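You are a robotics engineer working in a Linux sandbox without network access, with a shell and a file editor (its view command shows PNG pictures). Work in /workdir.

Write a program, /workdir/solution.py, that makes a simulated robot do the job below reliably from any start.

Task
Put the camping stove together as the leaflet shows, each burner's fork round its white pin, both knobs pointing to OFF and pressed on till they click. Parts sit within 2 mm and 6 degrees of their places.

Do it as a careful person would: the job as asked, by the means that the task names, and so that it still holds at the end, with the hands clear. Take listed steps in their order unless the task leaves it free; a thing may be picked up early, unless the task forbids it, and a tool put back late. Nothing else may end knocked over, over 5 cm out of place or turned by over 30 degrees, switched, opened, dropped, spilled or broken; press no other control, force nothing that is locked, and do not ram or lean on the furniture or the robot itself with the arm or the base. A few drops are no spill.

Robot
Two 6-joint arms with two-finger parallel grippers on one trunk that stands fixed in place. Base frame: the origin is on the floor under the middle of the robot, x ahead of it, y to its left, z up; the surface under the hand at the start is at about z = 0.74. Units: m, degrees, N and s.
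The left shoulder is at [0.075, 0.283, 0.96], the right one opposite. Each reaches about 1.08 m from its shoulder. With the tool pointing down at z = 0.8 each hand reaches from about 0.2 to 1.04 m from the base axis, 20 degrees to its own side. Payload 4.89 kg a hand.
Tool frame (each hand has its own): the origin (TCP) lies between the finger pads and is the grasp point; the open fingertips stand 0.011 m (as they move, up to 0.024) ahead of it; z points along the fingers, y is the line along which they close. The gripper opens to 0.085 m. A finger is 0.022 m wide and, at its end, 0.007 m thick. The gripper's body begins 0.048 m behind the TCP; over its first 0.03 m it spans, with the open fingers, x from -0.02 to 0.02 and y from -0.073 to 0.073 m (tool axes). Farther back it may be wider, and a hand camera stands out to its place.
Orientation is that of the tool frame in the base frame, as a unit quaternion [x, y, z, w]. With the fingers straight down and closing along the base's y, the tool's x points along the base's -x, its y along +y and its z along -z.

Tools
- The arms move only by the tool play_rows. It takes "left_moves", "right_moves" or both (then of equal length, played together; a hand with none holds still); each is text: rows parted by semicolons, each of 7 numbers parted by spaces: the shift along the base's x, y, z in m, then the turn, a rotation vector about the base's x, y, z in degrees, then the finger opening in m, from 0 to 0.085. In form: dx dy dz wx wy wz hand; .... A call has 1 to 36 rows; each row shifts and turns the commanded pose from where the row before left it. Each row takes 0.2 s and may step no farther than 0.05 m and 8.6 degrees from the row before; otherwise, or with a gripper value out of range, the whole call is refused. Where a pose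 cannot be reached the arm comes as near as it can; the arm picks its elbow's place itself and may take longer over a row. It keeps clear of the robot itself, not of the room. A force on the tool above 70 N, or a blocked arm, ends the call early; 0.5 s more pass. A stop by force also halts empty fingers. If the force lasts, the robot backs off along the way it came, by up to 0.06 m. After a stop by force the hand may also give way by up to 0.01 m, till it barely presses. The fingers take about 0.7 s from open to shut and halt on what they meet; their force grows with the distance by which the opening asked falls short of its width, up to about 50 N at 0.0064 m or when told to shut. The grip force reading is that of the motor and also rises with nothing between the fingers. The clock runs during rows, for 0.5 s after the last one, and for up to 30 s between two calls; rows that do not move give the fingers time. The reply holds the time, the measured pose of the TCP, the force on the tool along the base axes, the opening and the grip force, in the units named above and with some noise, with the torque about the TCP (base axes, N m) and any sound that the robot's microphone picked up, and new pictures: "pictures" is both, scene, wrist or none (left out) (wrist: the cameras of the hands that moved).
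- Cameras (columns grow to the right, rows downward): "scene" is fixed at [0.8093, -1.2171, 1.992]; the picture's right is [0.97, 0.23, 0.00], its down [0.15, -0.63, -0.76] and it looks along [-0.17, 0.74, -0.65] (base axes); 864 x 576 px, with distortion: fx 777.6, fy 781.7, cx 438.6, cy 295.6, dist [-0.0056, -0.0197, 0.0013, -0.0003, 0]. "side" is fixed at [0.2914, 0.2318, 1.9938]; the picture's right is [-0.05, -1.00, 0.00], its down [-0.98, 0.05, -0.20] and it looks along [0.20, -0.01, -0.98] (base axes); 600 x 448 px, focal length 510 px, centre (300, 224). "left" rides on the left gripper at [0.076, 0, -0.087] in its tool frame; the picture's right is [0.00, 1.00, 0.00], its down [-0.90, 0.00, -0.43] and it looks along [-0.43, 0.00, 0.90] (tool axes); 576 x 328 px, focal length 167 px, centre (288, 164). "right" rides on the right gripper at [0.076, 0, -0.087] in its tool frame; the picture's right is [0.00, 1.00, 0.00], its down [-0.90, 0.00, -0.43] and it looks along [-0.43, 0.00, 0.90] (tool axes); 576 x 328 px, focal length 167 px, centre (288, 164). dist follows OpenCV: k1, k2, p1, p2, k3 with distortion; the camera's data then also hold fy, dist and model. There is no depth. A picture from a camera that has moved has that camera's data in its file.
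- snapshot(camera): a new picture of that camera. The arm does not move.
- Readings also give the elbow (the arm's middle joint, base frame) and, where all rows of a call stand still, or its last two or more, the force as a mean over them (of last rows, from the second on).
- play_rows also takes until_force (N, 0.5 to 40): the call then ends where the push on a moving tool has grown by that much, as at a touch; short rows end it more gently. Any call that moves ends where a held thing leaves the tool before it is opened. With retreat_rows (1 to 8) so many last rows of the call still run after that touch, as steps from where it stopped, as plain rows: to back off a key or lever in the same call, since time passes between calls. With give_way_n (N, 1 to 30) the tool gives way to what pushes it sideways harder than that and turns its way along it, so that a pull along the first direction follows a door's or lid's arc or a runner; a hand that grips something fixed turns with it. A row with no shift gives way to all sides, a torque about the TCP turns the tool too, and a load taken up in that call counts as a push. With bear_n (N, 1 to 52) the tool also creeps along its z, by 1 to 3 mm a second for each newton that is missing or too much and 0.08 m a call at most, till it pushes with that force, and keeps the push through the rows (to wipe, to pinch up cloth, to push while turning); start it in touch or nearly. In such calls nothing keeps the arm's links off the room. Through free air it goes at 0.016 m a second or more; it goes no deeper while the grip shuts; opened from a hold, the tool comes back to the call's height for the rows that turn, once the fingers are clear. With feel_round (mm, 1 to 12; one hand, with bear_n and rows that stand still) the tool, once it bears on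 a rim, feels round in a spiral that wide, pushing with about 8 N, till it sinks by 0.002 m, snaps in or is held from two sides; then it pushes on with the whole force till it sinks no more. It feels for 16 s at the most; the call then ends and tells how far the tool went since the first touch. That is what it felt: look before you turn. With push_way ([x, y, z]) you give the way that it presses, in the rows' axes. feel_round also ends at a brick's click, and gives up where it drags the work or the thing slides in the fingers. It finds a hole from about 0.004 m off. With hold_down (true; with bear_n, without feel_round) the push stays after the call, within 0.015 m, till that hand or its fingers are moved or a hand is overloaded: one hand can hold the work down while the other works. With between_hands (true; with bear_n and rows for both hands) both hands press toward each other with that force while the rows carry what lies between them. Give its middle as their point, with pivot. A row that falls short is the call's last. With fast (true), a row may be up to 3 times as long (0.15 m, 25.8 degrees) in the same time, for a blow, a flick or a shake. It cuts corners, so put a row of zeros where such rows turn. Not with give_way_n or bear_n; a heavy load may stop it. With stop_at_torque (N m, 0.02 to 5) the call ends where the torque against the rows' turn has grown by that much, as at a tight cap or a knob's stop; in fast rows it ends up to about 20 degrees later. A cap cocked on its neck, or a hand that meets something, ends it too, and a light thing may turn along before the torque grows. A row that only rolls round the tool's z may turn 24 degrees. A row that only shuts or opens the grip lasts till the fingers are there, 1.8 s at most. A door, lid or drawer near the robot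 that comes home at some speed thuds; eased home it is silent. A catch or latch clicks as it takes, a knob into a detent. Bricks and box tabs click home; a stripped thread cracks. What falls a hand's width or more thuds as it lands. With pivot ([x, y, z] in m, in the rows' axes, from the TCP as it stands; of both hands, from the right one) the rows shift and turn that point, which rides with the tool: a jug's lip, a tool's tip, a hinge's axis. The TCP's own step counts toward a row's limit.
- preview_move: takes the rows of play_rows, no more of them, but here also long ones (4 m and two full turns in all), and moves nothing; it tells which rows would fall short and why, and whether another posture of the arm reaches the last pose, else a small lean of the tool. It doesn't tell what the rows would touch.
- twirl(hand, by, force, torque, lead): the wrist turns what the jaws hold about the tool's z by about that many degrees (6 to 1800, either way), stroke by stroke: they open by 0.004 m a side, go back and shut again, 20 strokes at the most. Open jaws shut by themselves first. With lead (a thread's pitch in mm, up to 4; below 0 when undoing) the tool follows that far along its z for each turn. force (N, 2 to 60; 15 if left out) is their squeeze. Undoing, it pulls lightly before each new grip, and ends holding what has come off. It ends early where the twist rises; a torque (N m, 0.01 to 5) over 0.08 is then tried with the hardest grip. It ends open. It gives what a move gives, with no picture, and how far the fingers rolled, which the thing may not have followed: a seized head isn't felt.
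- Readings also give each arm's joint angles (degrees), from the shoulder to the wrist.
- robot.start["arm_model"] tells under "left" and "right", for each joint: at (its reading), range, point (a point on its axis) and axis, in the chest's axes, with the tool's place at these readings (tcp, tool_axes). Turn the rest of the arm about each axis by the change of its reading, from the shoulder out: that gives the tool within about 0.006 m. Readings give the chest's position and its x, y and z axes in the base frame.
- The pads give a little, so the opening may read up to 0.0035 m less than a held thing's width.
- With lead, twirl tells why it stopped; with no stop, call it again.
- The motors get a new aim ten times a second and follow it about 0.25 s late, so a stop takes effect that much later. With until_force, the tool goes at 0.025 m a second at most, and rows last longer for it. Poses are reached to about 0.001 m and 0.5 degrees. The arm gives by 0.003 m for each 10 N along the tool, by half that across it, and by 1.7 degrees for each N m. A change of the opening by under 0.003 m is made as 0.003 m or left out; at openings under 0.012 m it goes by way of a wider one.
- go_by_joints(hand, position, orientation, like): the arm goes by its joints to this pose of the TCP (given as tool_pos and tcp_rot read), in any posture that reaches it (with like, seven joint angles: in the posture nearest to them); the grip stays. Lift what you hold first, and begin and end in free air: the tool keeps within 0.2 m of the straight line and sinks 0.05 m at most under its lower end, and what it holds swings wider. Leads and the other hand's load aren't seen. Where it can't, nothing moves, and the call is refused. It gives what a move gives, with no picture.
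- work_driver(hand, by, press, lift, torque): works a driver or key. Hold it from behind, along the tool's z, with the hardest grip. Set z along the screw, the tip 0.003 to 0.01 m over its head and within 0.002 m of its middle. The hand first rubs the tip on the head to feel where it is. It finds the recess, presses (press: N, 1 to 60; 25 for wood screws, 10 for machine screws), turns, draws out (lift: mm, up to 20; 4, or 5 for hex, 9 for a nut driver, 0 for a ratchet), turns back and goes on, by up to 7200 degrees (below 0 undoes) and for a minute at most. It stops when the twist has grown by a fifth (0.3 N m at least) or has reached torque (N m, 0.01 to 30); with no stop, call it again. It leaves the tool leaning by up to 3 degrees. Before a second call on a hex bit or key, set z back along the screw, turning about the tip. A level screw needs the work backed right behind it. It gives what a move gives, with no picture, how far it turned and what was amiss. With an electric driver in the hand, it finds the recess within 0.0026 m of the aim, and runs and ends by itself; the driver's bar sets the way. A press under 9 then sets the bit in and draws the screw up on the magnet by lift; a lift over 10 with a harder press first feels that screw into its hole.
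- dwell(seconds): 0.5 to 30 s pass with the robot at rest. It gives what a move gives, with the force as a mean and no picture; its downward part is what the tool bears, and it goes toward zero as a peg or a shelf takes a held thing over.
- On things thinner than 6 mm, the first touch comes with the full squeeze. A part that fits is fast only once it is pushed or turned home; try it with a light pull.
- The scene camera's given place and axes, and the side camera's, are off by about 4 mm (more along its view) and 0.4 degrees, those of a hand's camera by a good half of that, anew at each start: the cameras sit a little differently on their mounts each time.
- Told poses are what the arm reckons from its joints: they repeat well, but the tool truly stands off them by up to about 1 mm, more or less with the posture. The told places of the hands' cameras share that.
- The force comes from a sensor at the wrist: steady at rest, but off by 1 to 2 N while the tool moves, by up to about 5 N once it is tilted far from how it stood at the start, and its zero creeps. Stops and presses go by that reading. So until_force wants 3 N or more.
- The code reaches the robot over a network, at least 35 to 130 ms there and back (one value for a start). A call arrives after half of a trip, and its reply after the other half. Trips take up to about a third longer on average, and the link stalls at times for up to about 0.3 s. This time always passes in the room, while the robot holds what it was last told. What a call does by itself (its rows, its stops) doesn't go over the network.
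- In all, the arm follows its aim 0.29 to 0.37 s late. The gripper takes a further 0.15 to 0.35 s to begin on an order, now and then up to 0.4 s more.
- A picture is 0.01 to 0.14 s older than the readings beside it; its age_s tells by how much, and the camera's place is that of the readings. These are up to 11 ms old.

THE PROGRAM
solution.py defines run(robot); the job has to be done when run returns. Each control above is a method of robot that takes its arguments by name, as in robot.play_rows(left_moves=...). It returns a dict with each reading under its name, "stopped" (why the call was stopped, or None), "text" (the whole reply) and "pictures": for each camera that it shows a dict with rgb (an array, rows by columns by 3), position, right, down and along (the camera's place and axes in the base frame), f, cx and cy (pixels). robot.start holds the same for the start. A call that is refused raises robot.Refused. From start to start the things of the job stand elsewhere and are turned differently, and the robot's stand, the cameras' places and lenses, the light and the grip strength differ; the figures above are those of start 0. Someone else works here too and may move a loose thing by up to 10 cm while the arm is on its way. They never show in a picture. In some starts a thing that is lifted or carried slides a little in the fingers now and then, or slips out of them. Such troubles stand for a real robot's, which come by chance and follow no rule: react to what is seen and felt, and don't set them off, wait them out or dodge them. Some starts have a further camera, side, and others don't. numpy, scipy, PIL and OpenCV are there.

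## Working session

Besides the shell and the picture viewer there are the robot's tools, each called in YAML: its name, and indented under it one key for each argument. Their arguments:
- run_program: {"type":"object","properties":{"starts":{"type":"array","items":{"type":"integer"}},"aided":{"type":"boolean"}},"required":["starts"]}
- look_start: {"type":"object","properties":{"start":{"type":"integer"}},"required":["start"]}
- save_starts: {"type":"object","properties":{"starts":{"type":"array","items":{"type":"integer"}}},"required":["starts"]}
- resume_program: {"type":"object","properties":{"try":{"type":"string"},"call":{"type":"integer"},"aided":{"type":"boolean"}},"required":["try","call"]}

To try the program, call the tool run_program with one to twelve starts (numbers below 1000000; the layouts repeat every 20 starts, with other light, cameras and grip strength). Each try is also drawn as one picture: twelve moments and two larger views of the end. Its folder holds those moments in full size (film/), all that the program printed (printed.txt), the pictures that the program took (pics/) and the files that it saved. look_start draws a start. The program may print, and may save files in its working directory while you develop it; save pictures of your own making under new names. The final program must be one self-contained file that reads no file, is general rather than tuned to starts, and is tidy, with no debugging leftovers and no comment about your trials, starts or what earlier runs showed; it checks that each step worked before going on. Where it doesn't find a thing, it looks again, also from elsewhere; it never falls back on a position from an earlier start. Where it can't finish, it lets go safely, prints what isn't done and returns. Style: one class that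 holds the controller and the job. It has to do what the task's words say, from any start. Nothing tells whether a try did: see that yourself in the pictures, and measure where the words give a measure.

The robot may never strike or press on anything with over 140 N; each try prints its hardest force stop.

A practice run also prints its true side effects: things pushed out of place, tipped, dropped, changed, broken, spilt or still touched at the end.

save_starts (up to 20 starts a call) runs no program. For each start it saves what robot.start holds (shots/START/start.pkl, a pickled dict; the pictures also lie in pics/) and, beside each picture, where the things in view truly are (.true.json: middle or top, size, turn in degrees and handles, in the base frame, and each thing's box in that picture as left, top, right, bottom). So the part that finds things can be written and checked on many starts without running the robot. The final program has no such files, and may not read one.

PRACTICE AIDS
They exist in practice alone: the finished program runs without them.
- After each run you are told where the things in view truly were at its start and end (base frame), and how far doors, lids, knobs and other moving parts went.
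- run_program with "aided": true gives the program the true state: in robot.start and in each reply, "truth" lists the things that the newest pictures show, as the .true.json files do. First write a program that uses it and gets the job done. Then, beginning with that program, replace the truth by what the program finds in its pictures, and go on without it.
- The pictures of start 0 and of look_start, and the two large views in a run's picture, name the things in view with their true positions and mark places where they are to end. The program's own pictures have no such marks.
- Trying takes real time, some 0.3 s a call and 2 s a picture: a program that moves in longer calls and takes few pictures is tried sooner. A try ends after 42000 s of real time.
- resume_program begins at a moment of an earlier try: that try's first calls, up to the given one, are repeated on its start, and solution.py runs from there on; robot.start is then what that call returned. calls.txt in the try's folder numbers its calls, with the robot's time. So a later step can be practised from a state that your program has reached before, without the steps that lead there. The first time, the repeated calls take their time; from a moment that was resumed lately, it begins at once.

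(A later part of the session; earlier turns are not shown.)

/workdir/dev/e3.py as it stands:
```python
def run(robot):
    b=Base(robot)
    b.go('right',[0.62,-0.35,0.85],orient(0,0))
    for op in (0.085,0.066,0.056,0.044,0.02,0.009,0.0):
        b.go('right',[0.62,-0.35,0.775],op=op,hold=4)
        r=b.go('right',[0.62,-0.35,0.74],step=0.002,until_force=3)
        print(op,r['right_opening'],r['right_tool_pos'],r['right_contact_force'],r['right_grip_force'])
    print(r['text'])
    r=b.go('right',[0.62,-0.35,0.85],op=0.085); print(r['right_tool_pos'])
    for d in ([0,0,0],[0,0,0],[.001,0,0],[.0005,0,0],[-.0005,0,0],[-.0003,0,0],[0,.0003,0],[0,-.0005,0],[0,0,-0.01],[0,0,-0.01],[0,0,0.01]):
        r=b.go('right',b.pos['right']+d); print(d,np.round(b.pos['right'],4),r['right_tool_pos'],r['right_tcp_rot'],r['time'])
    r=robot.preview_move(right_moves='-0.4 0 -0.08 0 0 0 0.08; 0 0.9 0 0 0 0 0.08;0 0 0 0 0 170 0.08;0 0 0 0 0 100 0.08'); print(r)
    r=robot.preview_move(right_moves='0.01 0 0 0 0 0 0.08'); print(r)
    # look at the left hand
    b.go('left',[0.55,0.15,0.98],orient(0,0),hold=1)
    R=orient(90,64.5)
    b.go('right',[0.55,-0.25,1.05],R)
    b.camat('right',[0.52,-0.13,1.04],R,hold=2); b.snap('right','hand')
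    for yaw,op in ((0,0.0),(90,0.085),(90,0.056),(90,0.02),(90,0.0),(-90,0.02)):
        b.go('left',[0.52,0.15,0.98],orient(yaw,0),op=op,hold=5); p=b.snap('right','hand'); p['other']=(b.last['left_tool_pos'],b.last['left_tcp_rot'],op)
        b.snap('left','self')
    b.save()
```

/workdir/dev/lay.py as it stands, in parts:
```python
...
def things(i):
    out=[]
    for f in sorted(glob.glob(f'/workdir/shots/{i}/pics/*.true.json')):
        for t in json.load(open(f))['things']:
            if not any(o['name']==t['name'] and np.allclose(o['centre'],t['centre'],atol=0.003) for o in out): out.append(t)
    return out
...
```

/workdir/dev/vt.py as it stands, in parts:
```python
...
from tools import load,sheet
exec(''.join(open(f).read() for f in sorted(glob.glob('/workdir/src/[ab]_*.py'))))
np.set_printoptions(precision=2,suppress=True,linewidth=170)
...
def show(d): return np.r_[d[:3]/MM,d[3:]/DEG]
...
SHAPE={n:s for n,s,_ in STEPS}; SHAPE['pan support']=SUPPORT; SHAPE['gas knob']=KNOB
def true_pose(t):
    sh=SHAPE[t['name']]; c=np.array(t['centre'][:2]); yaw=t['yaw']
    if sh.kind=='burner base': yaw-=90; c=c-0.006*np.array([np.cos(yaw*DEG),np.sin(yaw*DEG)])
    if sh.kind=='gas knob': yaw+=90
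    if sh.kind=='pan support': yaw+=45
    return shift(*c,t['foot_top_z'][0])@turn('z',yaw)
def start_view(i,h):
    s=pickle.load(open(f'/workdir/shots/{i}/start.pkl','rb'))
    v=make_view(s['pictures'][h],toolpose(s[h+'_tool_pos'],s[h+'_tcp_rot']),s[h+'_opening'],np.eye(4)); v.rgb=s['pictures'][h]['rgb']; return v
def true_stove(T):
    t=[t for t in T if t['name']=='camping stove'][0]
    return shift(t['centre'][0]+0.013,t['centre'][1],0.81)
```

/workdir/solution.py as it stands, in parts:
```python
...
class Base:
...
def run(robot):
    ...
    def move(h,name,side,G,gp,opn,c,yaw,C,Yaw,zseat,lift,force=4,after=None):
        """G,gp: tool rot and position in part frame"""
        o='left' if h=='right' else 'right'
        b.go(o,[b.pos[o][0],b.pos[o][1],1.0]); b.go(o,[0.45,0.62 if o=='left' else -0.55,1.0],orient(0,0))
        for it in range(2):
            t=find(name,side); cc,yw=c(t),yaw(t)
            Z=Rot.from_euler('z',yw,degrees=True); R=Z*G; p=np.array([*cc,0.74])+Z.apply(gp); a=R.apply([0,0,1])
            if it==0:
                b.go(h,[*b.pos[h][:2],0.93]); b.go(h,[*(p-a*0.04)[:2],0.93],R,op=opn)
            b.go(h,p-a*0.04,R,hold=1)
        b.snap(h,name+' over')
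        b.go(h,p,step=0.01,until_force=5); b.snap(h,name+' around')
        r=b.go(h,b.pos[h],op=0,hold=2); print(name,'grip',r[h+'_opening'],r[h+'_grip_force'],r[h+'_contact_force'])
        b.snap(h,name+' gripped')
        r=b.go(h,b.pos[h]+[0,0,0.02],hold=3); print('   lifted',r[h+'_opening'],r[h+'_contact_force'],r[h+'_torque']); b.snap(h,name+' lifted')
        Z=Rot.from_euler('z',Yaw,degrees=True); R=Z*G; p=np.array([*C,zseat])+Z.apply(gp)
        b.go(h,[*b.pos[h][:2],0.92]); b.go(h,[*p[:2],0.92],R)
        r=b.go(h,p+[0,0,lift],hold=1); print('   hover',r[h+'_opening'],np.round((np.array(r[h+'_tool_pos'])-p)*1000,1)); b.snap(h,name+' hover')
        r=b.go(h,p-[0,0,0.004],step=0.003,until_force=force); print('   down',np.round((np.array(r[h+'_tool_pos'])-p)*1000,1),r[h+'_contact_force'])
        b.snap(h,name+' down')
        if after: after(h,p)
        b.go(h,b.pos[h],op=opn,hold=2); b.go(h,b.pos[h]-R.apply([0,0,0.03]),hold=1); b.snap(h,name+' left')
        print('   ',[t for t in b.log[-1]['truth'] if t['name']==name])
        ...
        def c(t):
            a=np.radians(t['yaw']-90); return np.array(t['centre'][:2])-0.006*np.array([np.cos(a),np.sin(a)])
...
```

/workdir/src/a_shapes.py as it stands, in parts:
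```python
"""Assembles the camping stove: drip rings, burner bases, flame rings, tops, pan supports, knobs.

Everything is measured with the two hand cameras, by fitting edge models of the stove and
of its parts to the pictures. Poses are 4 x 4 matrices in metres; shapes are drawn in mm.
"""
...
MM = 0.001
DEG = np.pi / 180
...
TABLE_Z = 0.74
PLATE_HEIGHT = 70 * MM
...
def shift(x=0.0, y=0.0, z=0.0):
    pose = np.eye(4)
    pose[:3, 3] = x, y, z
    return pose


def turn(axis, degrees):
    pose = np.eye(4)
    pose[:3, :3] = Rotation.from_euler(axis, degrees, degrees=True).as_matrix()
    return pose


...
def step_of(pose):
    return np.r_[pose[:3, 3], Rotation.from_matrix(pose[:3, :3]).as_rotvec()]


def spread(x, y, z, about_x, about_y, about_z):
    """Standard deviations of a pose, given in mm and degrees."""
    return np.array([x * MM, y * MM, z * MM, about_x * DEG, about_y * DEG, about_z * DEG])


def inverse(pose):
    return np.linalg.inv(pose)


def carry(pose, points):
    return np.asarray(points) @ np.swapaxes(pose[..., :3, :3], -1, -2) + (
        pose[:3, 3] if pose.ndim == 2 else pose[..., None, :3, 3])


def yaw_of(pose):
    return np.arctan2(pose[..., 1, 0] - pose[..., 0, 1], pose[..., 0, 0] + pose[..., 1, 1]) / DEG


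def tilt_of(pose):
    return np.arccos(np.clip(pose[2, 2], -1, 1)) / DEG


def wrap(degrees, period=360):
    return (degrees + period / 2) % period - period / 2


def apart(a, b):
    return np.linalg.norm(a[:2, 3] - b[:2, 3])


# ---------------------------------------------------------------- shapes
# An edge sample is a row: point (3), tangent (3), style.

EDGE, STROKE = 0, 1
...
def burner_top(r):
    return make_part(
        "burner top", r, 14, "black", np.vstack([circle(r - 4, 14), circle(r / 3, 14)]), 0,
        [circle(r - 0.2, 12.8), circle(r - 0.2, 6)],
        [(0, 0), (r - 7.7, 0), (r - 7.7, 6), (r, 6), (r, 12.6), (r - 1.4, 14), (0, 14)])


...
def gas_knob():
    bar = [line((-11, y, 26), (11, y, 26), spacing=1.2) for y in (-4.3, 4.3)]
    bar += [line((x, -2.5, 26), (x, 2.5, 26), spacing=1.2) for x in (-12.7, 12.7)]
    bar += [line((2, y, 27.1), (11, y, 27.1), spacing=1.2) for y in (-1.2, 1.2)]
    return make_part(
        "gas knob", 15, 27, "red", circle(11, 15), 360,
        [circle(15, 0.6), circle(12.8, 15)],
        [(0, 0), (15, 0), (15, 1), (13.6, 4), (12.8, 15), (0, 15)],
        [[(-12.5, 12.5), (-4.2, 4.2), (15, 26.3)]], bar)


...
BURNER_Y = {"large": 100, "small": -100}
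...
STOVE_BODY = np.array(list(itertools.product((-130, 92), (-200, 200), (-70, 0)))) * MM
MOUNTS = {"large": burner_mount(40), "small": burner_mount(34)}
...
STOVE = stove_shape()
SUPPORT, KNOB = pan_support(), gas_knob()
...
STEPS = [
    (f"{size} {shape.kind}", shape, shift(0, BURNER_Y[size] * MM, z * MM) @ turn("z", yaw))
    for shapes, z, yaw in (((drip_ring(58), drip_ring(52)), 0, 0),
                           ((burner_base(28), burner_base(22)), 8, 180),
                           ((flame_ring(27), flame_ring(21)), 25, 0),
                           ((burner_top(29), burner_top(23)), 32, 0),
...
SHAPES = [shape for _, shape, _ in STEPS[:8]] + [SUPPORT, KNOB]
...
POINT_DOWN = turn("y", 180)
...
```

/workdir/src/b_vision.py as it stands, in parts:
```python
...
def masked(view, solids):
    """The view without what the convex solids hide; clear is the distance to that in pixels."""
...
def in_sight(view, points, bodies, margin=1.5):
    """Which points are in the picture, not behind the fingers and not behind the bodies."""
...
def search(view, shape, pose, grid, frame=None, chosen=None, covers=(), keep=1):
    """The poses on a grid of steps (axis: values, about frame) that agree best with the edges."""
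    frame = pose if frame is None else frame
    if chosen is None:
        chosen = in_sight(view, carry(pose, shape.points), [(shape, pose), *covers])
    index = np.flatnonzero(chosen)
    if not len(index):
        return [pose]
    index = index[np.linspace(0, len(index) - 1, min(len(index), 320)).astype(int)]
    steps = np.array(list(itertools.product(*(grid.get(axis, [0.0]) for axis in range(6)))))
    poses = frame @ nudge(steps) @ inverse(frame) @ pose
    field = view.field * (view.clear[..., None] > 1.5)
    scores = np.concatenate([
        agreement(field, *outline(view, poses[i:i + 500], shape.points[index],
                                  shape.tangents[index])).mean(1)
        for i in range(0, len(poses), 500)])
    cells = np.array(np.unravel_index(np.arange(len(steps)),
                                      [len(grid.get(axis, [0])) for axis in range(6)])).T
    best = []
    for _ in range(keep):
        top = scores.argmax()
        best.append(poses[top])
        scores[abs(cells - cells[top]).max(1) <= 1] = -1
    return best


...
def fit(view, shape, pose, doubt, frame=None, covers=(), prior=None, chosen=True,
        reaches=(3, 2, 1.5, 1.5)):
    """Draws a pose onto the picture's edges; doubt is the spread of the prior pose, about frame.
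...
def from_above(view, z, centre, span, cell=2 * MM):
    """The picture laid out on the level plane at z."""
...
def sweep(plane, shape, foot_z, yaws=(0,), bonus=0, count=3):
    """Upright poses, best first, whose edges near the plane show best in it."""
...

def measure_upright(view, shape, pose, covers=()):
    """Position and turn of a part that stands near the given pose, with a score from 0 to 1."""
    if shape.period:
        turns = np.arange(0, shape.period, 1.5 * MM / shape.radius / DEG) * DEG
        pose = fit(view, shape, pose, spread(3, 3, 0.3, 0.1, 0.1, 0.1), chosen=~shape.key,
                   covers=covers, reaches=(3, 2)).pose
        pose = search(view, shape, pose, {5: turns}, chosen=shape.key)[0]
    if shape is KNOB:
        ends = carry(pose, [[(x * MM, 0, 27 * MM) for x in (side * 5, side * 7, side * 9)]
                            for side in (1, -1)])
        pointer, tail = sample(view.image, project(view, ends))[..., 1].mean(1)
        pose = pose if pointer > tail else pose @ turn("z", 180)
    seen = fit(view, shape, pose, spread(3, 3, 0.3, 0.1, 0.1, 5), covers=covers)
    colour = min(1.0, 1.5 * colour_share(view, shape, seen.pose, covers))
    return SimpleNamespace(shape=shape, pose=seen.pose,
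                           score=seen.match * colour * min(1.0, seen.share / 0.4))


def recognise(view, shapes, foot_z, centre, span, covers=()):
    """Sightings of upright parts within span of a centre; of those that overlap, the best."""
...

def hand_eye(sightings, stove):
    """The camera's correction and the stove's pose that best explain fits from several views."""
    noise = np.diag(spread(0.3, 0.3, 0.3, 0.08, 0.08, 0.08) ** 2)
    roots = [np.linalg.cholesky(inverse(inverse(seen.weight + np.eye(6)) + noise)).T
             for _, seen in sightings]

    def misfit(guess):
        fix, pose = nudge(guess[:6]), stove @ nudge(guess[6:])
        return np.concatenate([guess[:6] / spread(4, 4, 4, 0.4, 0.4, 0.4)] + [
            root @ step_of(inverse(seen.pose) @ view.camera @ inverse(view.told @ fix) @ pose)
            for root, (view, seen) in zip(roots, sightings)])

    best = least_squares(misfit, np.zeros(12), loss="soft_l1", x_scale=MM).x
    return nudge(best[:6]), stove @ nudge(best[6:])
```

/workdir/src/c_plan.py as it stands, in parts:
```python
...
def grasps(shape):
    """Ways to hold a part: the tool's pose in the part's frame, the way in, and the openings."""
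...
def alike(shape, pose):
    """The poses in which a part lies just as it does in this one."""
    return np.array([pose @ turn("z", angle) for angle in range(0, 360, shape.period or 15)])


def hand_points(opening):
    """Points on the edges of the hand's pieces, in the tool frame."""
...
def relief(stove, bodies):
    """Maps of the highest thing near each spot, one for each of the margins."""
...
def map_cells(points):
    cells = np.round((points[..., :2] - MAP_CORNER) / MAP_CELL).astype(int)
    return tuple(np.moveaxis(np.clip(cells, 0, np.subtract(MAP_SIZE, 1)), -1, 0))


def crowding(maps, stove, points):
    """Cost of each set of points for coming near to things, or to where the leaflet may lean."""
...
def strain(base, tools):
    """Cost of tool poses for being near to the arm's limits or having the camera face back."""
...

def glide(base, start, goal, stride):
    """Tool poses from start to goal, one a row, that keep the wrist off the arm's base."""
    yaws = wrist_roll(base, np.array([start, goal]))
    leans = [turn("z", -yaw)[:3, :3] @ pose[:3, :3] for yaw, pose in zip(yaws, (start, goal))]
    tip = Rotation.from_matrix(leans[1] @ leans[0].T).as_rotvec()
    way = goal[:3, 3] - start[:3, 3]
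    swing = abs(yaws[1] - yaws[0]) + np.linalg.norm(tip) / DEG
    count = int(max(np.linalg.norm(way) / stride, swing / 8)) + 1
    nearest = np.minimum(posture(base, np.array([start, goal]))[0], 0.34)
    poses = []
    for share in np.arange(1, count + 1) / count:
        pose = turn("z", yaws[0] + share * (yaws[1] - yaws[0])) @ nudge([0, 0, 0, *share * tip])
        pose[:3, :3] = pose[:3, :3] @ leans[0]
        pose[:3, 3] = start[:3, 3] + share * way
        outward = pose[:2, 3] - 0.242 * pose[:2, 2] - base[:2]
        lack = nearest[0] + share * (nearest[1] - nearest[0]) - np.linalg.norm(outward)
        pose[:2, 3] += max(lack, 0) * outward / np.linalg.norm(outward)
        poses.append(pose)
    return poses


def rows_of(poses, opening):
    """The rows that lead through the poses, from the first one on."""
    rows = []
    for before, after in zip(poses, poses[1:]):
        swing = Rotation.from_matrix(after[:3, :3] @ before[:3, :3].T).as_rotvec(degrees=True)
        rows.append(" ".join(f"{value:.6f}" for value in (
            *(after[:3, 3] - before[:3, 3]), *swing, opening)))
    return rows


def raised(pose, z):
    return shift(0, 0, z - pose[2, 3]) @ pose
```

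```bash
cd /workdir; python3 - <<'E'
s=open('src/c_plan.py').read()
s=s.replace("def glide(base, start, goal, stride):","def glide(base, start, goal, stride, swing):")
s=s.replace('''    swing = abs(yaws[1] - yaws[0]) + np.linalg.norm(tip) / DEG
    count = int(max(np.linalg.norm(way) / stride, swing / 8)) + 1''','''    degrees = abs(yaws[1] - yaws[0]) + np.linalg.norm(tip) / DEG
    count = int(max(np.linalg.norm(way) / stride, degrees / swing)) + 1''')
s=s.replace('''def rows_of(''','''def path(base, waypoints, stride=0.04, swing=8, pause=1):
    """Tool poses, one a row, through the waypoints, with a pause at each."""
    poses = [waypoints[0]]
    for goal in waypoints[1:]:
        poses += glide(base, poses[-1], goal, stride, swing) + [goal] * pause
    return poses


def rows_of(''')
open('src/c_plan.py','w').write(s)
E
cat > src/d_job.py <<'E'


# ---------------------------------------------------------------- the job

WIDE = 0.085
HOVER = {"drip ring": 40, "burner base": 18, "flame ring": 13, "burner top": 12,
         "pan support": 12, "gas knob": 20}


class StoveAssembly:
    """Moves the two arms, keeps track of what lies where, and fits the parts in order."""

    def __init__(self, robot):
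        self.robot = robot
        self.reading = robot.start
        self.base = {hand: np.array(robot.start["arm_model"][hand]["point"][0])
                     + robot.start["chest position"] for hand in HANDS}
        self.opening = dict.fromkeys(HANDS, WIDE)
        self.fix = dict.fromkeys(HANDS, np.eye(4))
        self.stove = None
        self.table = TABLE_Z
        self.loose = []
        self.seated = {}

    # ------------------------------------------------------------ moving

    def tool(self, hand):
        pose = shift(*self.reading[hand + "_tool_pos"])
        pose[:3, :3] = Rotation.from_quat(self.reading[hand + "_tcp_rot"]).as_matrix()
        return pose

    def gap(self, hand):
        return max(self.reading[hand + "_opening"], 0)

    def move(self, hand, *goals, opening=None, stride=0.04, wait=0, pictures="none", **guards):
        """Plays the way through the goals; tells whether it ran to its end."""
        if opening is not None:
            self.opening[hand] = opening
        poses = path(self.base[hand], [self.tool(hand), *goals], stride)
        rows = rows_of(poses + poses[-1:] * wait, self.opening[hand])
        for first in range(0, len(rows), 36):
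            self.reading = self.robot.play_rows(
                **{hand + "_moves": ";".join(rows[first:first + 36])}, **guards,
                pictures=pictures if first + 36 >= len(rows) else "none")
            if self.reading["stopped"]:
                return False
        return True

    def align(self, hand, goal):
        """Moves to the goal, and again while the joints' friction leaves the tool off it."""
        for _ in range(3):
            self.move(hand, goal)
            if apart(self.tool(hand), goal) < 0.5 * MM:
                break

    def look(self, hand, *goals, opening=None):
        """Moves through the goals and takes a picture with that hand's camera."""
        self.move(hand, *goals, opening=opening, wait=1, pictures="wrist")
        picture = (self.reading.get("pictures") or {}).get(hand)
        if picture is None:
            picture = self.robot.snapshot(camera=hand)["pictures"][hand]
        return make_view(picture, self.tool(hand), self.gap(hand), self.fix[hand])

    def route(self, hand, goal, start=None, load=None, without=None):
        """Waypoints to the goal: over all known things, and in front of the leaflet."""
        start = self.tool(hand) if start is None else start
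        corners = [start, goal]
        for pose in (start, goal) if apart(start, goal) > 0.06 else ():
            behind = (inverse(self.stove) @ pose)[0, 3] - 0.03
            if behind > 0.03:
                corners.insert(-1, shift(*-behind * self.stove[:3, 0]) @ pose)
        points = hand_points(WIDE) if load is None else np.vstack([hand_points(0.06), load])
        level = np.array(path(self.base[hand], [raised(pose, 0) for pose in corners], 0.01))
        points = carry(level, points)
        heights = relief(self.stove, self.bodies(without))[-1][map_cells(points)]
        z = (np.maximum(heights, self.table) - points[..., 2]).max() + 0.012
        z = max(z + 0.02, self.table + 0.11) if load is None else z
        return [raised(pose, max(z, pose[2, 3])) for pose in corners] + [goal]

    def reachable(self, hand, goals):
        poses = path(self.base[hand], [self.tool(hand), *goals], 0.25, 50, pause=0)
        rows = ";".join(rows_of(poses, self.opening[hand]))
        try:
            return "fall short" not in self.robot.preview_move(**{hand + "_moves": rows})["text"]
        except self.robot.Refused:
            return False

    def park(self, hand):
        x, y, _ = self.base[hand]
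        goal = shift(x + 0.36, y + 0.2 * np.sign(y), self.table + 0.3) @ POINT_DOWN
        if np.linalg.norm(self.tool(hand)[:3, 3] - goal[:3, 3]) > 0.03:
            self.move(hand, *self.route(hand, goal))

    def make_room(self, hand):
        self.park(HANDS[1 - HANDS.index(hand)])

    # ------------------------------------------------------------ finding

    def on_stove(self):
        return ([(MOUNTS[size], self.stove @ shift(0, y * MM, 0)) for size, y in BURNER_Y.items()]
                + [(shape, self.stove @ pose) for shape, pose in self.seated.values()])

    def bodies(self, without=None):
        """Shape and pose of all that stands on the stove or lies on the table."""
        return self.on_stove() + [(seen.shape, seen.pose) for seen in self.loose
                                  if seen is not without]

    def spot_stove(self, view):
        """The best fit of the stove anywhere in the picture."""
        plate = self.table + PLATE_HEIGHT
        plane = from_above(view, plate + 3 * MM, view.camera[:3, 3] + (0.15, 0, 0), 0.55, 3 * MM)
        guesses = sweep(plane, STOVE, plate, range(-180, 180, 3), count=2)
        guesses += [pose @ shift(-0.042) @ turn("z", 180) for pose in guesses]
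        return max((self.close_in(view, pose) for pose in guesses), key=lambda seen: seen.match)

    def close_in(self, view, pose):
        """The fit of the stove from a pose that may be a centimetre off."""
        steps = np.arange(-10, 11, 2.5) * MM
        pose = search(view, STOVE, pose, {0: steps, 1: steps, 2: steps[1::3],
                                          5: np.arange(-1.5, 2, 1.5) * DEG})[0]
        return fit(view, STOVE, pose, spread(5, 5, 5, 1, 1, 2))

    def find_stove(self):
        pictures = self.robot.start["pictures"]
        views = itertools.chain(
            (make_view(pictures[hand], self.tool(hand), self.gap(hand), self.fix[hand])
             for hand in HANDS if hand in pictures),
            (self.look(hand, raised(self.tool(hand), z), shift(x, y, z) @ POINT_DOWN, opening=WIDE)
             for x in (0.5, 0.7, 0.4) for z in (self.table + 0.32,)
             for hand, y in (("left", 0.2), ("right", -0.25), ("left", 0.5), ("right", 0.0))))
        for view in views:
            seen = self.spot_stove(view)
            if seen.match > 0.4 and seen.share > 0.4:
                self.stove = upright(seen.pose)
                return
        raise RuntimeError("the stove was not found")

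    def calibrate(self, hand):
        """Learns where the hand's camera truly sits, from views of the bare stove."""
        self.make_room(hand)
        spot = self.stove @ shift(-0.04, 0.03 * np.sign(self.base[hand][1]), 0.1)
        sightings = []
        for yaw, lean in ((0, 0), (0, 25), (75, 10), (0, -25), (-75, 10), (30, -15), (-30, 20)):
            pose = shift(*spot[:3, 3]) @ turn("z", yaw) @ turn("y", lean) @ POINT_DOWN
            view = self.look(hand, *self.route(hand, within_reach(self.base[hand], pose)),
                             opening=WIDE)
            seen = self.close_in(view, self.stove)
            seen = seen if seen.match > 0.35 else self.spot_stove(view)
            if seen.match > 0.35:
                sightings.append((view, seen))
                self.fix[hand], stove = hand_eye(sightings, upright(seen.pose))
                self.stove = upright(stove)
            if len(sightings) == 5:
                break
        if len(sightings) < 3:
            raise RuntimeError(f"the {hand} camera does not make out the stove")
        self.table = self.stove[2, 3] - PLATE_HEIGHT

    def follow_stove(self, view, covers=()):
        """Measures the stove anew; it may have been shifted."""
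        covers = [*self.on_stove(), *covers]
        seen = fit(view, STOVE, self.stove, spread(3, 3, 0.7, 0.05, 0.05, 1), covers=covers)
        if seen.match < 0.25:
            seen = max(seen, self.spot_stove(view), key=lambda seen: seen.match)
        if seen.match > 0.25:
            self.stove = upright(seen.pose)

    def scan(self, view, centre, span):
        """Renews what is known of the loose parts within span of a centre."""
        view = masked(view, [carry(self.stove, STOVE_BODY)])
        wanted = [shape for shape in SHAPES if any(
            shape is other and name not in self.seated for name, other, _ in STEPS)]
        fresh = [seen for seen in recognise(view, wanted, self.table, centre, span)
                 if free_table(self.stove, seen.pose)]
        unseen = [seen for seen in self.loose
                  if abs(seen.pose[:2, 3] - centre[:2]).max() > span - seen.shape.radius
                  or in_sight(view, carry(seen.pose, seen.shape.points), []).mean() < 0.8]
        self.loose = distinct(fresh + unseen)

    def look_at(self, spot, hands=HANDS, distance=0.2, turned=0):
        """A picture of a spot, by the hand and from the side that suit best."""
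        tools = np.array([shift(*spot) @ turn("z", yaw + turned) @ turn("y", lean) @ POINT_DOWN
                          @ shift(-0.045, 0, -distance)
                          for yaw in (0, -30, 30) for lean in (10, 0, 20, -10, -25)])
        crowded = crowding(relief(self.stove, self.bodies()), self.stove,
                           carry(tools, hand_points(WIDE)))
        costs = np.array([crowded + strain(self.base[hand], tools) for hand in hands])
        best, pick = np.unravel_index((costs + 0.02 * np.arange(len(tools))).argmin(), costs.shape)
        hand = hands[best]
        self.make_room(hand)
        goal = within_reach(self.base[hand], tools[pick])
        return self.look(hand, *self.route(hand, goal), opening=WIDE)

    def survey(self, hand, turned=0):
        """Looks over the table on one hand's side of the stove."""
        side = np.sign(self.base[hand][1])
        for x, y in ((-0.21, 0.1), (-0.17, 0.38), (0.06, 0.42)):
            spot = carry(self.stove, (x, side * y, -PLATE_HEIGHT))
            self.scan(self.look_at(spot, (hand,), turned=turned), spot, 0.26)

    def choose(self, shape, seat):
        """The sighting to take for a seat: the surest one, or of twins the nearer one."""
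        count = sum(other is shape and name not in self.seated for name, other, _ in STEPS)
        best = [seen for seen in self.loose if seen.shape is shape][:count]
        return min(best, key=lambda seen: apart(seen.pose, self.stove @ seat @ shift()), default=None)

    # ------------------------------------------------------------ handling

    def plan(self, seen, seat):
        """Hand, grasp and the two tool poses that take a part to its seat most safely."""
        maps = relief(self.stove, self.bodies(without=seen))
        lying, seats = alike(seen.shape, seen.pose), alike(seen.shape, seat)
        plans = []
        for grasp in grasps(seen.shape):
            points = hand_points(grasp.opening)
            ends = lying @ grasp.tool, self.stove @ seats @ grasp.tool
            crowded = [crowding(maps, self.stove, carry(tools, points)) for tools in ends]
            for hand in HANDS:
                take, put = (cost + strain(self.base[hand], tools)
                             for cost, tools in zip(crowded, ends))
                plans += [SimpleNamespace(
                    cost=grasp.cost + take[i] + put.min(), hand=hand, grasp=grasp,
                    take=ends[0][i], seat=seats[put.argmin()]) for i in take.argsort()[:3]]
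        for plan in sorted(plans, key=lambda plan: plan.cost)[:25]:
            self.make_room(plan.hand)
            put = self.stove @ plan.seat @ plan.grasp.tool
            if self.reachable(plan.hand, self.route(plan.hand, plan.take)
                              + self.route(plan.hand, put, start=plan.take)):
                return plan
        return None

    def holds(self, plan):
        return abs(self.gap(plan.hand) - plan.grasp.width) < min(3 * MM, 0.6 * plan.grasp.width)

    def approach(self, shape, seat):
        """Brings a hand over the part, planning anew until it is seen to lie as planned."""
        for _ in range(5):
            seen = self.choose(shape, seat)
            plan = seen and self.plan(seen, seat)
            if not plan:
                return None, None
            high = shift(0, 0, 0.1) @ plan.take
            view = self.look(plan.hand, *self.route(plan.hand, high), opening=WIDE)
            self.scan(view, seen.pose[:3, 3], 0.2)
            for now in self.loose:
                if now.shape is shape and agree(shape, now.pose, seen.pose, 8 * MM, 12):
                    plan.take = planar(shape, seen.pose, now.pose) @ plan.take
                    return now, plan
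        return None, None

    def pick(self, seen, plan):
        """Takes the part and lifts it clear; returns its pose in the tool frame, or None."""
        hand, grasp, shape = plan.hand, plan.grasp, seen.shape
        view = self.look(hand, shift(*0.035 * grasp.way) @ plan.take, opening=grasp.opening)
        steps = np.arange(-4.5, 5, 1.5) * MM
        now = measure_upright(view, shape, search(view, shape, seen.pose, {0: steps, 1: steps})[0])
        if now.score < 0.3 or not agree(shape, now.pose, seen.pose, 8 * MM, 12):
            return None
        take = planar(shape, seen.pose, now.pose) @ plan.take
        self.move(hand, shift(*0.028 * grasp.way) @ take)
        self.move(hand, take, stride=0.006, until_force=8)
        if np.linalg.norm(self.tool(hand)[:3, 3] - take[:3, 3]) > 2.5 * MM:
            self.move(hand, shift(*0.035 * grasp.way) @ take)
            return None
        self.move(hand, opening=0, wait=2)
        if not self.holds(plan):
            self.let_go(plan)
            return None
        self.loose.remove(seen)
        held = inverse(self.tool(hand)) @ now.pose
        held[1, 3] = inverse(grasp.tool)[1, 3]
        view = self.look(hand, shift(0, 0, 0.015) @ self.tool(hand))
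        return in_hand(view, shape, held).pose if self.holds(plan) else None

    def let_go(self, plan):
        self.move(plan.hand, opening=plan.grasp.opening, wait=2)
        return self.look(plan.hand, shift(*0.04 * plan.grasp.way) @ self.tool(plan.hand))

    def place(self, shape, plan, held):
        """Carries the part to its seat and sets it in; tells whether it went all the way down."""
        hand = plan.hand
        above = shift(0, 0, HOVER[shape.kind] * MM)
        way = self.route(hand, shift(0, 0, 0.008) @ above @ self.stove @ plan.seat @ inverse(held),
                         load=carry(held, shape.points))
        for attempt in range(5):
            view = self.look(hand, *way)
            if not self.holds(plan):
                return False
            held = in_hand(view, shape, held).pose
            self.follow_stove(view, [(shape, view.tool @ held)])
            goal = self.stove @ plan.seat @ inverse(held)
            way = [above @ goal]
            if apart(view.tool, goal) > 2.5 * MM:
                continue
            self.align(hand, shift(0, 0, -3 * MM) @ above @ goal)
            if self.set_down(hand, goal, shape) and self.holds(plan):
                return True
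            way.insert(0, raised(self.tool(hand), way[0][2, 3]))
        return False

    def set_down(self, hand, goal, shape):
        """Lowers the held part into its seat, lightly at first; knobs are pressed till they click."""
        for force in (5, 12, 20) if shape is KNOB else (5, 10):
            self.move(hand, raised(self.tool(hand), goal[2, 3] - 4 * MM), stride=0.004,
                      until_force=force)
            short = self.tool(hand)[2, 3] - goal[2, 3]
            if short < (5 if shape is KNOB else 2) * MM:
                return self.press(hand) if shape is KNOB else True
        return False

    def press(self, hand):
        for force in (30, 52):
            self.move(hand, wait=8, bear_n=force, push_way=[0, 0, -1])
            if "click" in str(self.reading.get("heard", "")):
                return True
        return False

    def inspect(self, view, shape, seat):
        """The part's pose in the stove's frame if it is seen to sit right, else None."""
        self.follow_stove(view, [(shape, self.stove @ seat)])
        seen = fit(view, shape, self.stove @ seat, spread(1, 1, 2, 2, 2, 3), covers=self.on_stove())
        pose = inverse(self.stove) @ seen.pose
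        sits = (seen.match > 0.3 and agree(shape, pose, seat, 2 * MM, 5) and tilt_of(pose) < 4
                and abs(pose[2, 3] - seat[2, 3]) < 2.5 * MM)
        return pose if sits else None

    def install(self, name, shape, seat):
        for attempt in range(6):
            seen, plan = self.approach(shape, seat)
            if plan is None:
                for hand in HANDS:
                    self.survey(hand, turned=(0, 40, -40)[attempt % 3])
                continue
            held = self.pick(seen, plan)
            if held is None:
                continue
            placed = self.place(shape, plan, held)
            view = self.let_go(plan)
            if placed:
                self.inspect(view, shape, plan.seat)
                self.seated[name] = shape, plan.seat
                return
        raise RuntimeError(f"the {name} could not be fitted")

    def run(self):
        try:
            self.find_stove()
            for hand in HANDS:
                self.calibrate(hand)
                self.survey(hand)
            for step in STEPS:
                self.install(*step)
        except RuntimeError as trouble:
            print("Stopped:", trouble)
        for hand in HANDS:
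            self.park(hand)
        missing = [name for name, _, _ in STEPS if name not in self.seated]
        print("Not done: " + ", ".join(missing) if missing else "The stove is assembled.")


def run(robot):
    StoveAssembly(robot).run()
E
cat >> src/c_plan.py <<'E'


def within_reach(base, tool):
    """The tool pose, shifted along the arm if the wrist would be too near or too far."""
    wrist = tool[:2, 3] - 0.242 * tool[:2, 2] - base[:2]
    distance = np.linalg.norm(wrist)
    return shift(*wrist * (np.clip(distance, 0.35, 0.85) / distance - 1)) @ tool


def free_table(stove, pose):
    """Whether a part could lie there: neither under the stove nor where the leaflet stands."""
    x, y = (inverse(stove) @ pose)[:2, 3]
    return x < -0.135 or (abs(y) > 0.205 and x < 0.32)
E
python3 - <<'E'
s=open('/workdir/src/a_shapes.py').read()
s=s.replace('''

# ---------------------------------------------------------------- shapes''','''

def upright(pose):
    return shift(*pose[:3, 3]) @ turn("z", yaw_of(pose))


def turn_between(shape, old, new):
    """The least turn about the vertical that makes a part lie as it does in the new pose."""
    return wrap(yaw_of(new) - yaw_of(old), shape.period) if shape.period else 0.0


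def agree(shape, one, other, distance, degrees):
    return apart(one, other) < distance and abs(turn_between(shape, one, other)) < degrees


def planar(shape, old, new):
    """The shift and turn about the vertical that bring a part from one pose to another."""
    return shift(*new[:3, 3]) @ turn("z", turn_between(shape, old, new)) @ shift(*-old[:3, 3])


# ---------------------------------------------------------------- shapes''')
open('/workdir/src/a_shapes.py','w').write(s)
s=open('/workdir/src/b_vision.py').read()
a=s.index('    best = []\n    for seen in sorted(sightings'); b=s.index('def hand_eye')
s=s[:a]+'''    return distinct([seen for seen in sightings if seen.score > 0.25])


def distinct(sightings):
    """The sightings, best first, without those that overlap a better one."""
    best = []
    for seen in sorted(sightings, key=lambda seen: -seen.score):
        if all(apart(seen.pose, other.pose) > 0.7 * max(seen.shape.radius, other.shape.radius)
               for other in best):
            best.append(seen)
    return best


def in_hand(view, shape, held):
    """The fit of a held part, which may have slid between the pads; poses in the tool frame."""
    pads = view.tool @ shift(0, 0, 0.015)
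    doubt = spread(2, 0.4, 1.5, 3 if shape.kind == "drip ring" else 0.5, 3, 1.5)
    steps = np.arange(-8, 9, 2) * MM
    starts = [view.tool @ held, *search(view, shape, view.tool @ held, {
        0: steps, 2: steps, 4: np.arange(-18, 19, 3) * DEG}, frame=pads, keep=2)]
    fits = [fit(view, shape, pose, doubt, frame=pads) for pose in starts]
    fits[0].match += 0.05
    best = max(fits, key=lambda seen: seen.match)
    best.pose = inverse(view.tool) @ best.pose
    return best


'''+s[b:]
open('/workdir/src/b_vision.py','w').write(s)
E
cat > dev/hook.py <<'E'


# ================================================================ development hook
import pickle as _pickle, functools as _ft, time as _time
np.set_printoptions(precision=1, suppress=True, linewidth=200)
_LOG = []
_NAME = {id(s): n for n, s, _ in STEPS}
_NAME[id(SUPPORT)] = 'pan support'; _NAME[id(KNOB)] = 'gas knob'
def _p(T): return '(%.1f %.1f %.1f y%.1f t%.1f)' % (*T[:3, 3] * 1000, yaw_of(T), tilt_of(T))
def _d(T): d = step_of(T); return str(np.r_[d[:3] / MM, d[3:] / DEG])
class _Robot:
    def __init__(s, r): s.r = r; s.start = r.start; s.Refused = r.Refused; s.n = 0; s.last = r.start; s.pics = 0
    def __getattr__(s, name):
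        f = getattr(s.r, name)
        def call(**kw):
            r = f(**kw); s.n += 1
            if name == 'preview_move':
                if 'short' in r['text']: print('   #%d preview' % s.n, r['text'][:200])
                return r
            s.last = r
            if r.get('pictures'): s.pics += 1
            if r.get('heard'): print('   #%d heard' % s.n, r['heard'])
            if r['stopped'] and 'as much as was asked' not in r['stopped']: print('   #%d STOP' % s.n, r['stopped'])
            if 'bear_n' in kw: print('   #%d' % s.n, [l for l in r['text'].split('\n') if not l.startswith(('left_', 'right_', 'chest', 'time', 'truth'))][:4], [(r[h + '_tool_pos'], r[h + '_contact_force']) for h in HANDS if h + '_moves' in kw])
            return r
        return call
def _truth(job, name, near):
    T = [t for t in job.robot.last.get('truth') or [] if t['name'] == name]
    if not T: return ''
    t = min(T, key=lambda t: np.linalg.norm(np.subtract(t['centre'], near[:3, 3])))
    return ' TRUE %s y%s t%s z%s' % (t['centre'], t['yaw'], t['tilt'], t['foot_top_z'][0])
_CTX = []
def _wrap(owner, name, after=None, before=None):
    f = getattr(owner, name) if owner else globals()[name]
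    @_ft.wraps(f)
    def g(*a, **k):
        if before: before(*a, **k)
        _CTX.append(name)
        try: r = f(*a, **k)
        finally: _CTX.pop()
        if after: after(r, *a, **k)
        return r
    if owner: setattr(owner, name, g)
    else: globals()[name] = g
_JOB = [None]
_mv = make_view
def make_view(picture, tool, opening, fix):
    v = _mv(picture, tool, opening, fix); j = _JOB[0]
    if j:
        v.index = len(_LOG)
        _LOG.append(dict(picture={**picture, 'rgb': None}, png=cv2.imencode('.png', picture['rgb'])[1], tool=tool, opening=opening, fix=fix, stove=j.stove, table=j.table,
                         seated={k: p for k, (s, p) in j.seated.items()}, ctx=list(_CTX), part=getattr(j, '_part', None), call=j.robot.n, truth=j.robot.last.get('truth'), notes={}))
    return v
_S = StoveAssembly
def _n(j): return '#%d v%d' % (j.robot.n, len(_LOG) - 1)
def _begin(j, name, *a, **k): j._part = name; print('==', name, _n(j), 't=%.0f' % j.reading['time'])
_wrap(_S, 'install', before=_begin)
_wrap(_S, 'close_in', lambda r, j, v, p: print('  stove', _n(j), _p(r.pose), 'm%.2f s%.2f' % (r.match, r.share)))
_wrap(_S, 'calibrate', lambda r, j, h: print(' calibrated', h, _d(j.fix[h]), _p(j.stove)))
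_wrap(_S, 'follow_stove', lambda r, j, *a, **k: print('  follow', _n(j), _p(j.stove)))
def _scan(r, j, v, c, span):
    _LOG[v.index]['notes']['scan'] = (c, span)
    print('  scan', _n(j), '; '.join('%s %.2f (%.0f %.0f y%.0f)' % (_NAME[id(s.shape)].replace('burner ', '').replace('large ', 'L').replace('small ', 'S').replace(' ring', '').replace('pan ', '').replace('gas ', ''), s.score, *s.pose[:2, 3] * 1000, yaw_of(s.pose)) for s in j.loose if abs(s.pose[:2, 3] - c[:2]).max() < span))
_wrap(_S, 'scan', _scan)
_wrap(_S, 'plan', lambda r, j, seen, *a, **k: print('  plan', _n(j), r and '%s cost %.1f take %s put yaw %.0f' % (r.hand, r.cost, _p(r.take @ POINT_DOWN), yaw_of(j.stove @ r.seat @ r.grasp.tool @ POINT_DOWN))))
def _mu(r, v, shape, pose, **k):
    if _CTX and _CTX[-1] == 'pick':
        _LOG[v.index]['notes']['upright'] = r.pose
        print('  close', _n(_JOB[0]), _p(r.pose), 'score %.2f' % r.score, _truth(_JOB[0], _NAME[id(shape)], r.pose))
_wrap(None, 'measure_upright', lambda r, *a, **k: _mu(r, *a[:3]))
def _ih(r, v, shape, held, *a, **k):
    _LOG[v.index]['notes']['held'] = (held, r.pose); pads = shift(0, 0, 0.015)
    print('  held', _n(_JOB[0]), _d(inverse(pads) @ r.pose @ inverse(held) @ pads), 'm%.2f' % r.match, _p(v.tool @ r.pose), _truth(_JOB[0], _NAME[id(shape)], v.tool))
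_wrap(None, 'in_hand', _ih)
_wrap(_S, 'pick', lambda r, j, seen, plan: print('  pick', _n(j), r is not None, 'gap %.1f' % (j.gap(plan.hand) * 1000)))
_wrap(_S, 'set_down', lambda r, j, hand, goal, *a, **k: print('  down', _n(j), r, (j.tool(hand)[:3, 3] - goal[:3, 3]) * 1000, j.reading[hand + '_contact_force']))
_wrap(_S, 'place', lambda r, j, shape, plan, *a, **k: print('  place', _n(j), r, 'gap %.1f' % (j.gap(plan.hand) * 1000), _p(j.tool(plan.hand) @ POINT_DOWN)))
def _insp(r, j, v, shape, seat, *a, **k):
    _LOG[v.index]['notes']['seat'] = seat
    print('  inspect', _n(j), 'BAD' if r is None else _d(inverse(seat) @ r), _truth(j, _NAME[id(shape)], j.stove @ seat))
_wrap(_S, 'inspect', _insp)
def run(robot):
    t0 = _time.time(); c0 = _time.process_time()
    job = _JOB[0] = StoveAssembly(_Robot(robot))
    try: job.run()
    finally:
        _pickle.dump(_LOG, open('log.pkl', 'wb'))
        print('calls', job.robot.n, 'pictures', job.robot.pics, 'time', job.reading['time'], 'real %.0f cpu %.0f' % (_time.time() - t0, _time.process_time() - c0))
E
cat > dev/build.sh <<'E'
#!/bin/sh
cd /workdir
if [ "$1" = final ]; then cat src/*.py > solution.py; else cat src/*.py dev/hook.py $1 > solution.py; fi
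python3 -c "import ast;ast.parse(open('solution.py').read())" && wc -l solution.py
E
chmod +x dev/build.sh; dev/build.sh
sed -i "s#src/\[ab\]_\*.py#src/*.py#" dev/vt.py
cat > dev/t8.py <<'E'
exec(open('/workdir/dev/vt.py').read())
class R: pass
for i in range(20):
    s=pickle.load(open(f'shots/{i}/start.pkl','rb')); r=R(); r.start=s
    j=StoveAssembly(r); T=things(i); t0=time.time()
    row=[]
    for h in HANDS:
        f=j.spot_stove(start_view(i,h)); row.append('%s m%.2f s%.2f'%(show(step_of(inverse(true_stove(T))@f.pose)).round(),f.match,f.share))
    print(i,*row,round(time.time()-t0,1))
    j.stove=true_stove(T); j.make_room=lambda h:0; j.reachable=lambda h,g:True
    j.loose=[SimpleNamespace(shape=SHAPE[t['name']],pose=true_pose(t),score=1) for t in T if t['name'] in SHAPE]
    row=[]; t0=time.time()
    for name,shape,seat in STEPS:
        seen=j.choose(shape,seat)
        if seen is None: row.append('--'); j.seated[name]=shape,seat; continue
        p=j.plan(seen,seat); j.loose.remove(seen); j.seated[name]=shape,p.seat
        row.append('%s%.1f(%.0f,%.0f,%.0f)'%(p.hand[0],p.cost,yaw_of(p.take@POINT_DOWN),yaw_of(j.stove@p.seat@p.grasp.tool@POINT_DOWN),tilt_of(p.take@POINT_DOWN)))
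    print('    ',*row,round(time.time()-t0,1))
E
python3 dev/t8.py
```

```text
1184 solution.py
0 [ 1. -1.  7. -0.  0.  0.] m0.54 s0.99 [ 1.  4.  0. -1.  1.  0.] m0.26 s0.99 3.5Traceback (most recent call last):
  File "/workdir/dev/t8.py", line 16, in <module>
    p=j.plan(seen,seat); j.loose.remove(seen); j.seated[name]=shape,p.seat
                         ~~~~~~~~~~~~~~^^^^^^
ValueError: operands could not be broadcast together with shapes (314,3) (263,3) 
```

```bash
cd /workdir; sed -i 's/        self.loose.remove(seen)/        self.loose = [other for other in self.loose if other is not seen]/' src/d_job.py; sed -i 's/j.loose.remove(seen)/j.loose=[o for o in j.loose if o is not seen]/' dev/t8.py; wc -l src/*; python3 dev/t8.py
```

```text
  306 src/a_shapes.py
  278 src/b_vision.py
  150 src/c_plan.py
  362 src/d_job.py
 1096 total
0 [ 1. -1.  7. -0.  0.  0.] m0.54 s0.99 [ 1.  4.  0. -1.  1.  0.] m0.26 s0.99 3.2
     r6.0(-1,-0,21) l6.0(1,-0,21) l0.5(-2,-0,0) r0.7(-47,-0,0) l0.5(0,0,0) l0.5(-1,0,0) l2.0(3,0,0) l2.0(7,0,0) l4.1(-117,45,0) r4.0(38,45,0) l0.1(35,0,0) l0.0(-19,0,0) 0.9
1 [ 1.  0. -4.  0.  0.  0.] m0.47 s1.00 [ -57. -404.   -5.   -0.    1.  118.] m0.16 s0.93 3.4
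     l6.0(-1,0,21) l6.0(2,0,21) r1.4(-77,40,0) r0.5(8,-0,0) l0.5(6,0,0) l0.5(3,0,0) l2.0(0,0,0) l2.0(-6,0,0) l2.2(-19,45,0) l0.8(-43,45,0) l0.9(-103,0,0) r0.0(-20,0,0) 1.2
2 [ 3.  0. -2.  0. -0.  0.] m0.48 s1.00 [-2.  8. -2. -1. -0.  0.] m0.27 s0.93 4.2
     l6.0(-1,0,21) r6.0(-0,-0,21) l1.1(-70,20,0) r2.5(137,-40,0) l0.5(1,0,0) l0.6(-36,0,0) l2.0(0,0,0) l2.0(-2,0,0) l2.2(-28,45,0) r0.7(-14,45,0) l0.5(-1,0,0) l1.2(119,0,0) 1.0
3 [ 1.  2. -0.  1.  1.  0.] m0.42 s1.00 [-3.  2. -1.  1.  0.  0.] m0.52 s0.49 3.2
     r6.0(7,-0,21) l6.0(-1,0,21) r1.6(23,20,10) l0.9(52,-20,0) l0.5(-4,0,0) r0.5(4,0,0) r2.0(0,0,0) l2.0(-2,0,0) l2.2(25,-45,0) r1.9(120,-45,0) l0.6(-40,0,0) l0.6(-87,0,0) 0.9
4 [-2. -1. -1. -1.  0.  0.] m0.52 s1.00 [-3. -9.  8. -1.  1. -0.] m0.27 s0.98 3.3
     r6.0(1,-0,21) l6.0(3,0,21) l2.5(113,-40,0) l1.5(-85,40,0) l1.1(-84,0,0) l0.7(51,0,0) l2.0(2,0,0) l2.0(6,0,0) l2.2(-20,45,0) r0.8(-34,45,0) l1.3(123,0,0) r2.7(7,180,0) 1.0
5 [-1. -1. -2.  0.  0. -0.] m0.48 s1.00 [-3. -3. -0.  0.  1.  0.] m0.32 s0.91 3.3
     r6.0(4,-0,21) l6.0(-2,-0,21) l1.1(76,-20,0) l0.7(26,20,0) l0.5(5,0,0) l0.5(3,0,0) l2.0(22,0,0) l2.0(-7,0,0) l2.3(37,45,0) r1.4(-91,45,0) l1.6(-141,0,0) l0.6(88,0,0) 0.9
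6 [ 2. -3. -2. -0. -0.  0.] m0.54 s0.82 [ 1. -0. 10. -1.  1.  0.] m0.26 s0.99 3.3
     l6.0(-4,0,21) l6.0(4,0,21) l2.8(-42,40,20) r2.3(130,-40,0) r0.7(52,0,0) r0.5(-5,0,0) l2.0(0,0,0) l2.0(-7,0,0) l2.2(-2,45,0) l1.3(88,45,0) l1.3(123,0,0) r2.0(-155,0,0) 1.2
7 [ 1.  1. -2. -0.  0. -0.] m0.45 s1.00 [-4. -3.  2. -0.  1.  0.] m0.45 s0.57 3.6
     r6.0(2,-0,21) l6.0(1,0,21) l2.3(-82,40,0) r1.0(63,-20,0) l0.5(-1,0,0) l0.5(2,0,0) l2.8(5,0,10) l2.0(-4,0,0) l2.3(42,45,0) l0.8(-37,45,0) l0.4(-70,0,0) r0.3(-65,0,0) 1.0
8 [-2. -0.  1. -0.  0.  0.] m0.53 s0.94 [   5. -414.   -8.    1.    0.  -56.] m0.16 s0.92 4.0
     r6.0(5,-0,21) l6.0(5,-0,21) l1.4(49,-0,0) l1.4(-81,40,0) l0.5(24,0,0) l0.5(-3,0,0) l2.0(5,0,0) l2.0(-1,0,0) l2.3(44,-45,0) r1.9(-123,45,0) l0.5(-74,0,0) r0.3(65,0,0) 1.0
9 [-0.  2.  1. -0.  0. -0.] m0.50 s1.00 [ 0. -4.  1. -0.  0.  0.] m0.37 s0.98 3.2
     l6.0(4,0,21) l6.0(-2,-0,21) r0.9(-49,20,0) l1.1(-69,20,0) l0.5(-2,0,0) r0.5(7,0,0) l2.2(-43,0,0) l2.0(-0,0,0) l2.3(-40,45,0) l0.8(39,45,0) l2.1(78,0,10) r0.7(90,0,0) 0.9
10 [-3. -3.  2.  0.  0. -0.] m0.43 s0.98 [-2. -6.  0. -0.  0. -0.] m0.38 s0.99 3.3
     r6.0(4,-0,21) l6.0(4,-0,21) l1.4(-72,40,0) l0.8(60,-0,0) l0.5(2,0,0) l0.5(-24,0,0) l2.0(-5,0,0) l2.0(2,0,0) l2.3(34,-45,0) r0.8(-38,45,0) l1.9(150,0,0) r0.7(-92,0,0) 1.1
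11 [-2.  3. -1.  0.  0.  0.] m0.44 s0.73 [-2. -4.  3. -0.  0. -0.] m0.36 s0.87 3.2
     l6.0(-4,0,21) l6.0(-7,0,21) l0.5(-5,-0,0) r1.4(67,-40,0) l0.5(5,0,0) l0.7(-7,0,0) l2.0(3,0,0) l2.2(2,0,0) l2.7(-71,-45,0) r1.6(44,-45,0) l0.2(53,0,0) r3.0(110,0,0) 0.9
12 [ 1.  0. -2. -0.  1. -0.] m0.53 s0.94 [ 2.  7. -1.  1.  0.  0.] m0.48 s0.76 3.2
     l6.0(7,0,21) l6.0(-7,0,21) r3.0(-99,40,0) l1.3(-87,20,0) l0.5(7,0,0) r0.5(-5,0,0) r2.0(-4,0,0) l2.0(-5,0,0) l2.6(74,45,0) r0.8(-32,45,0) l0.8(-96,0,0) r4.4(2,180,20) 1.1
13 [ 0.  4.  2. -0.  0. -0.] m0.51 s1.00 [   3. -203.   -2.    0.   -0. -180.] m0.25 s0.72 3.8
     l6.0(2,0,21) l6.0(-4,0,21) l7.4(141,-40,20) l1.2(80,-20,0) l0.5(3,0,0) r0.5(-3,0,0) l2.0(1,0,0) l2.0(4,0,0) l2.2(29,45,0) r0.9(-57,45,0) l3.7(-157,0,0) r0.3(-59,0,0) 1.2
14 [-1. -4. -3. -0.  0. -0.] m0.36 s1.00 [-3.  0.  2.  0.  1.  1.] m0.33 s0.78 3.3
     r6.0(-7,-0,21) l6.0(2,-0,21) l4.7(-39,-40,20) r2.5(139,-40,0) l0.5(5,0,0) l0.5(7,0,0) l2.0(-1,0,0) l2.0(-1,0,0) l2.3(42,45,0) r4.9(-128,45,0) l0.6(88,0,0) r0.2(50,0,0) 0.9
15 [ 1. -1. -4. -1. -0.  0.] m0.49 s1.00 [-2.  3. -4.  0. -0.  0.] m0.45 s0.49 3.1
     l6.0(-1,0,21) l6.0(2,0,21) r2.1(-82,20,10) l0.5(-23,-0,0) l0.5(-4,0,0) r0.5(-5,0,0) r2.1(-30,0,0) r2.0(2,0,0) l2.3(41,45,0) r0.7(-11,45,0) l0.1(-29,0,0) r0.1(-31,0,0) 0.9
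16 [ 5. -3. -5. -1.  0.  0.] m0.56 s0.94 [   3. -194.   -1.   -1.    0.    1.] m0.15 s0.97 3.2
     l6.0(7,0,21) l6.0(-4,-0,21) l2.4(42,40,10) l1.0(-64,20,0) l0.5(-3,0,0) r0.5(3,0,0) l2.0(3,0,0) l2.0(2,0,0) l2.3(42,45,0) r0.7(-2,45,0) l5.6(31,180,0) r2.7(-27,180,0) 0.9
17 [-2. -2. -3.  0.  0.  1.] m0.30 s0.90 [ -81. -388.   -6.   -1.    1. -102.] m0.16 s0.91 3.0
     r6.0(-6,-0,21) l6.0(5,-0,21) l1.5(82,-40,0) r1.7(-100,40,0) l0.5(7,0,0) l0.6(36,0,0) l2.0(-19,0,0) l2.0(6,0,0) l2.2(29,-45,0) r0.7(-30,45,0) l1.3(123,0,0) r0.7(-89,0,0) 0.9
18 [-2. -1.  1.  0.  0.  0.] m0.47 s1.00 [ -72. -453.   -8.    0.    1.  -55.] m0.16 s0.94 3.4
     r6.0(-3,-0,21) l6.0(3,-0,21) r1.2(-62,40,0) r2.3(124,-40,0) l0.5(-5,0,0) l0.5(23,0,0) l2.0(-23,0,0) l2.0(2,0,0) l2.8(85,45,0) r0.7(21,45,0) l0.2(52,0,0) l0.6(87,0,0) 1.0
19 [-1. -2. -1. -0. -0.  0.] m0.56 s0.77 [-3.  4.  1.  1.  0.  0.] m0.46 s0.74 3.4
     l6.0(2,-0,21) l6.0(-2,0,21) l2.6(16,-0,20) r1.1(75,-20,0) l0.5(-4,0,0) r0.5(2,0,0) r2.0(-1,0,0) l2.0(0,0,0) l2.3(43,-45,0) r0.7(-31,45,0) l0.3(64,0,0) r0.1(31,0,0) 1.1
```

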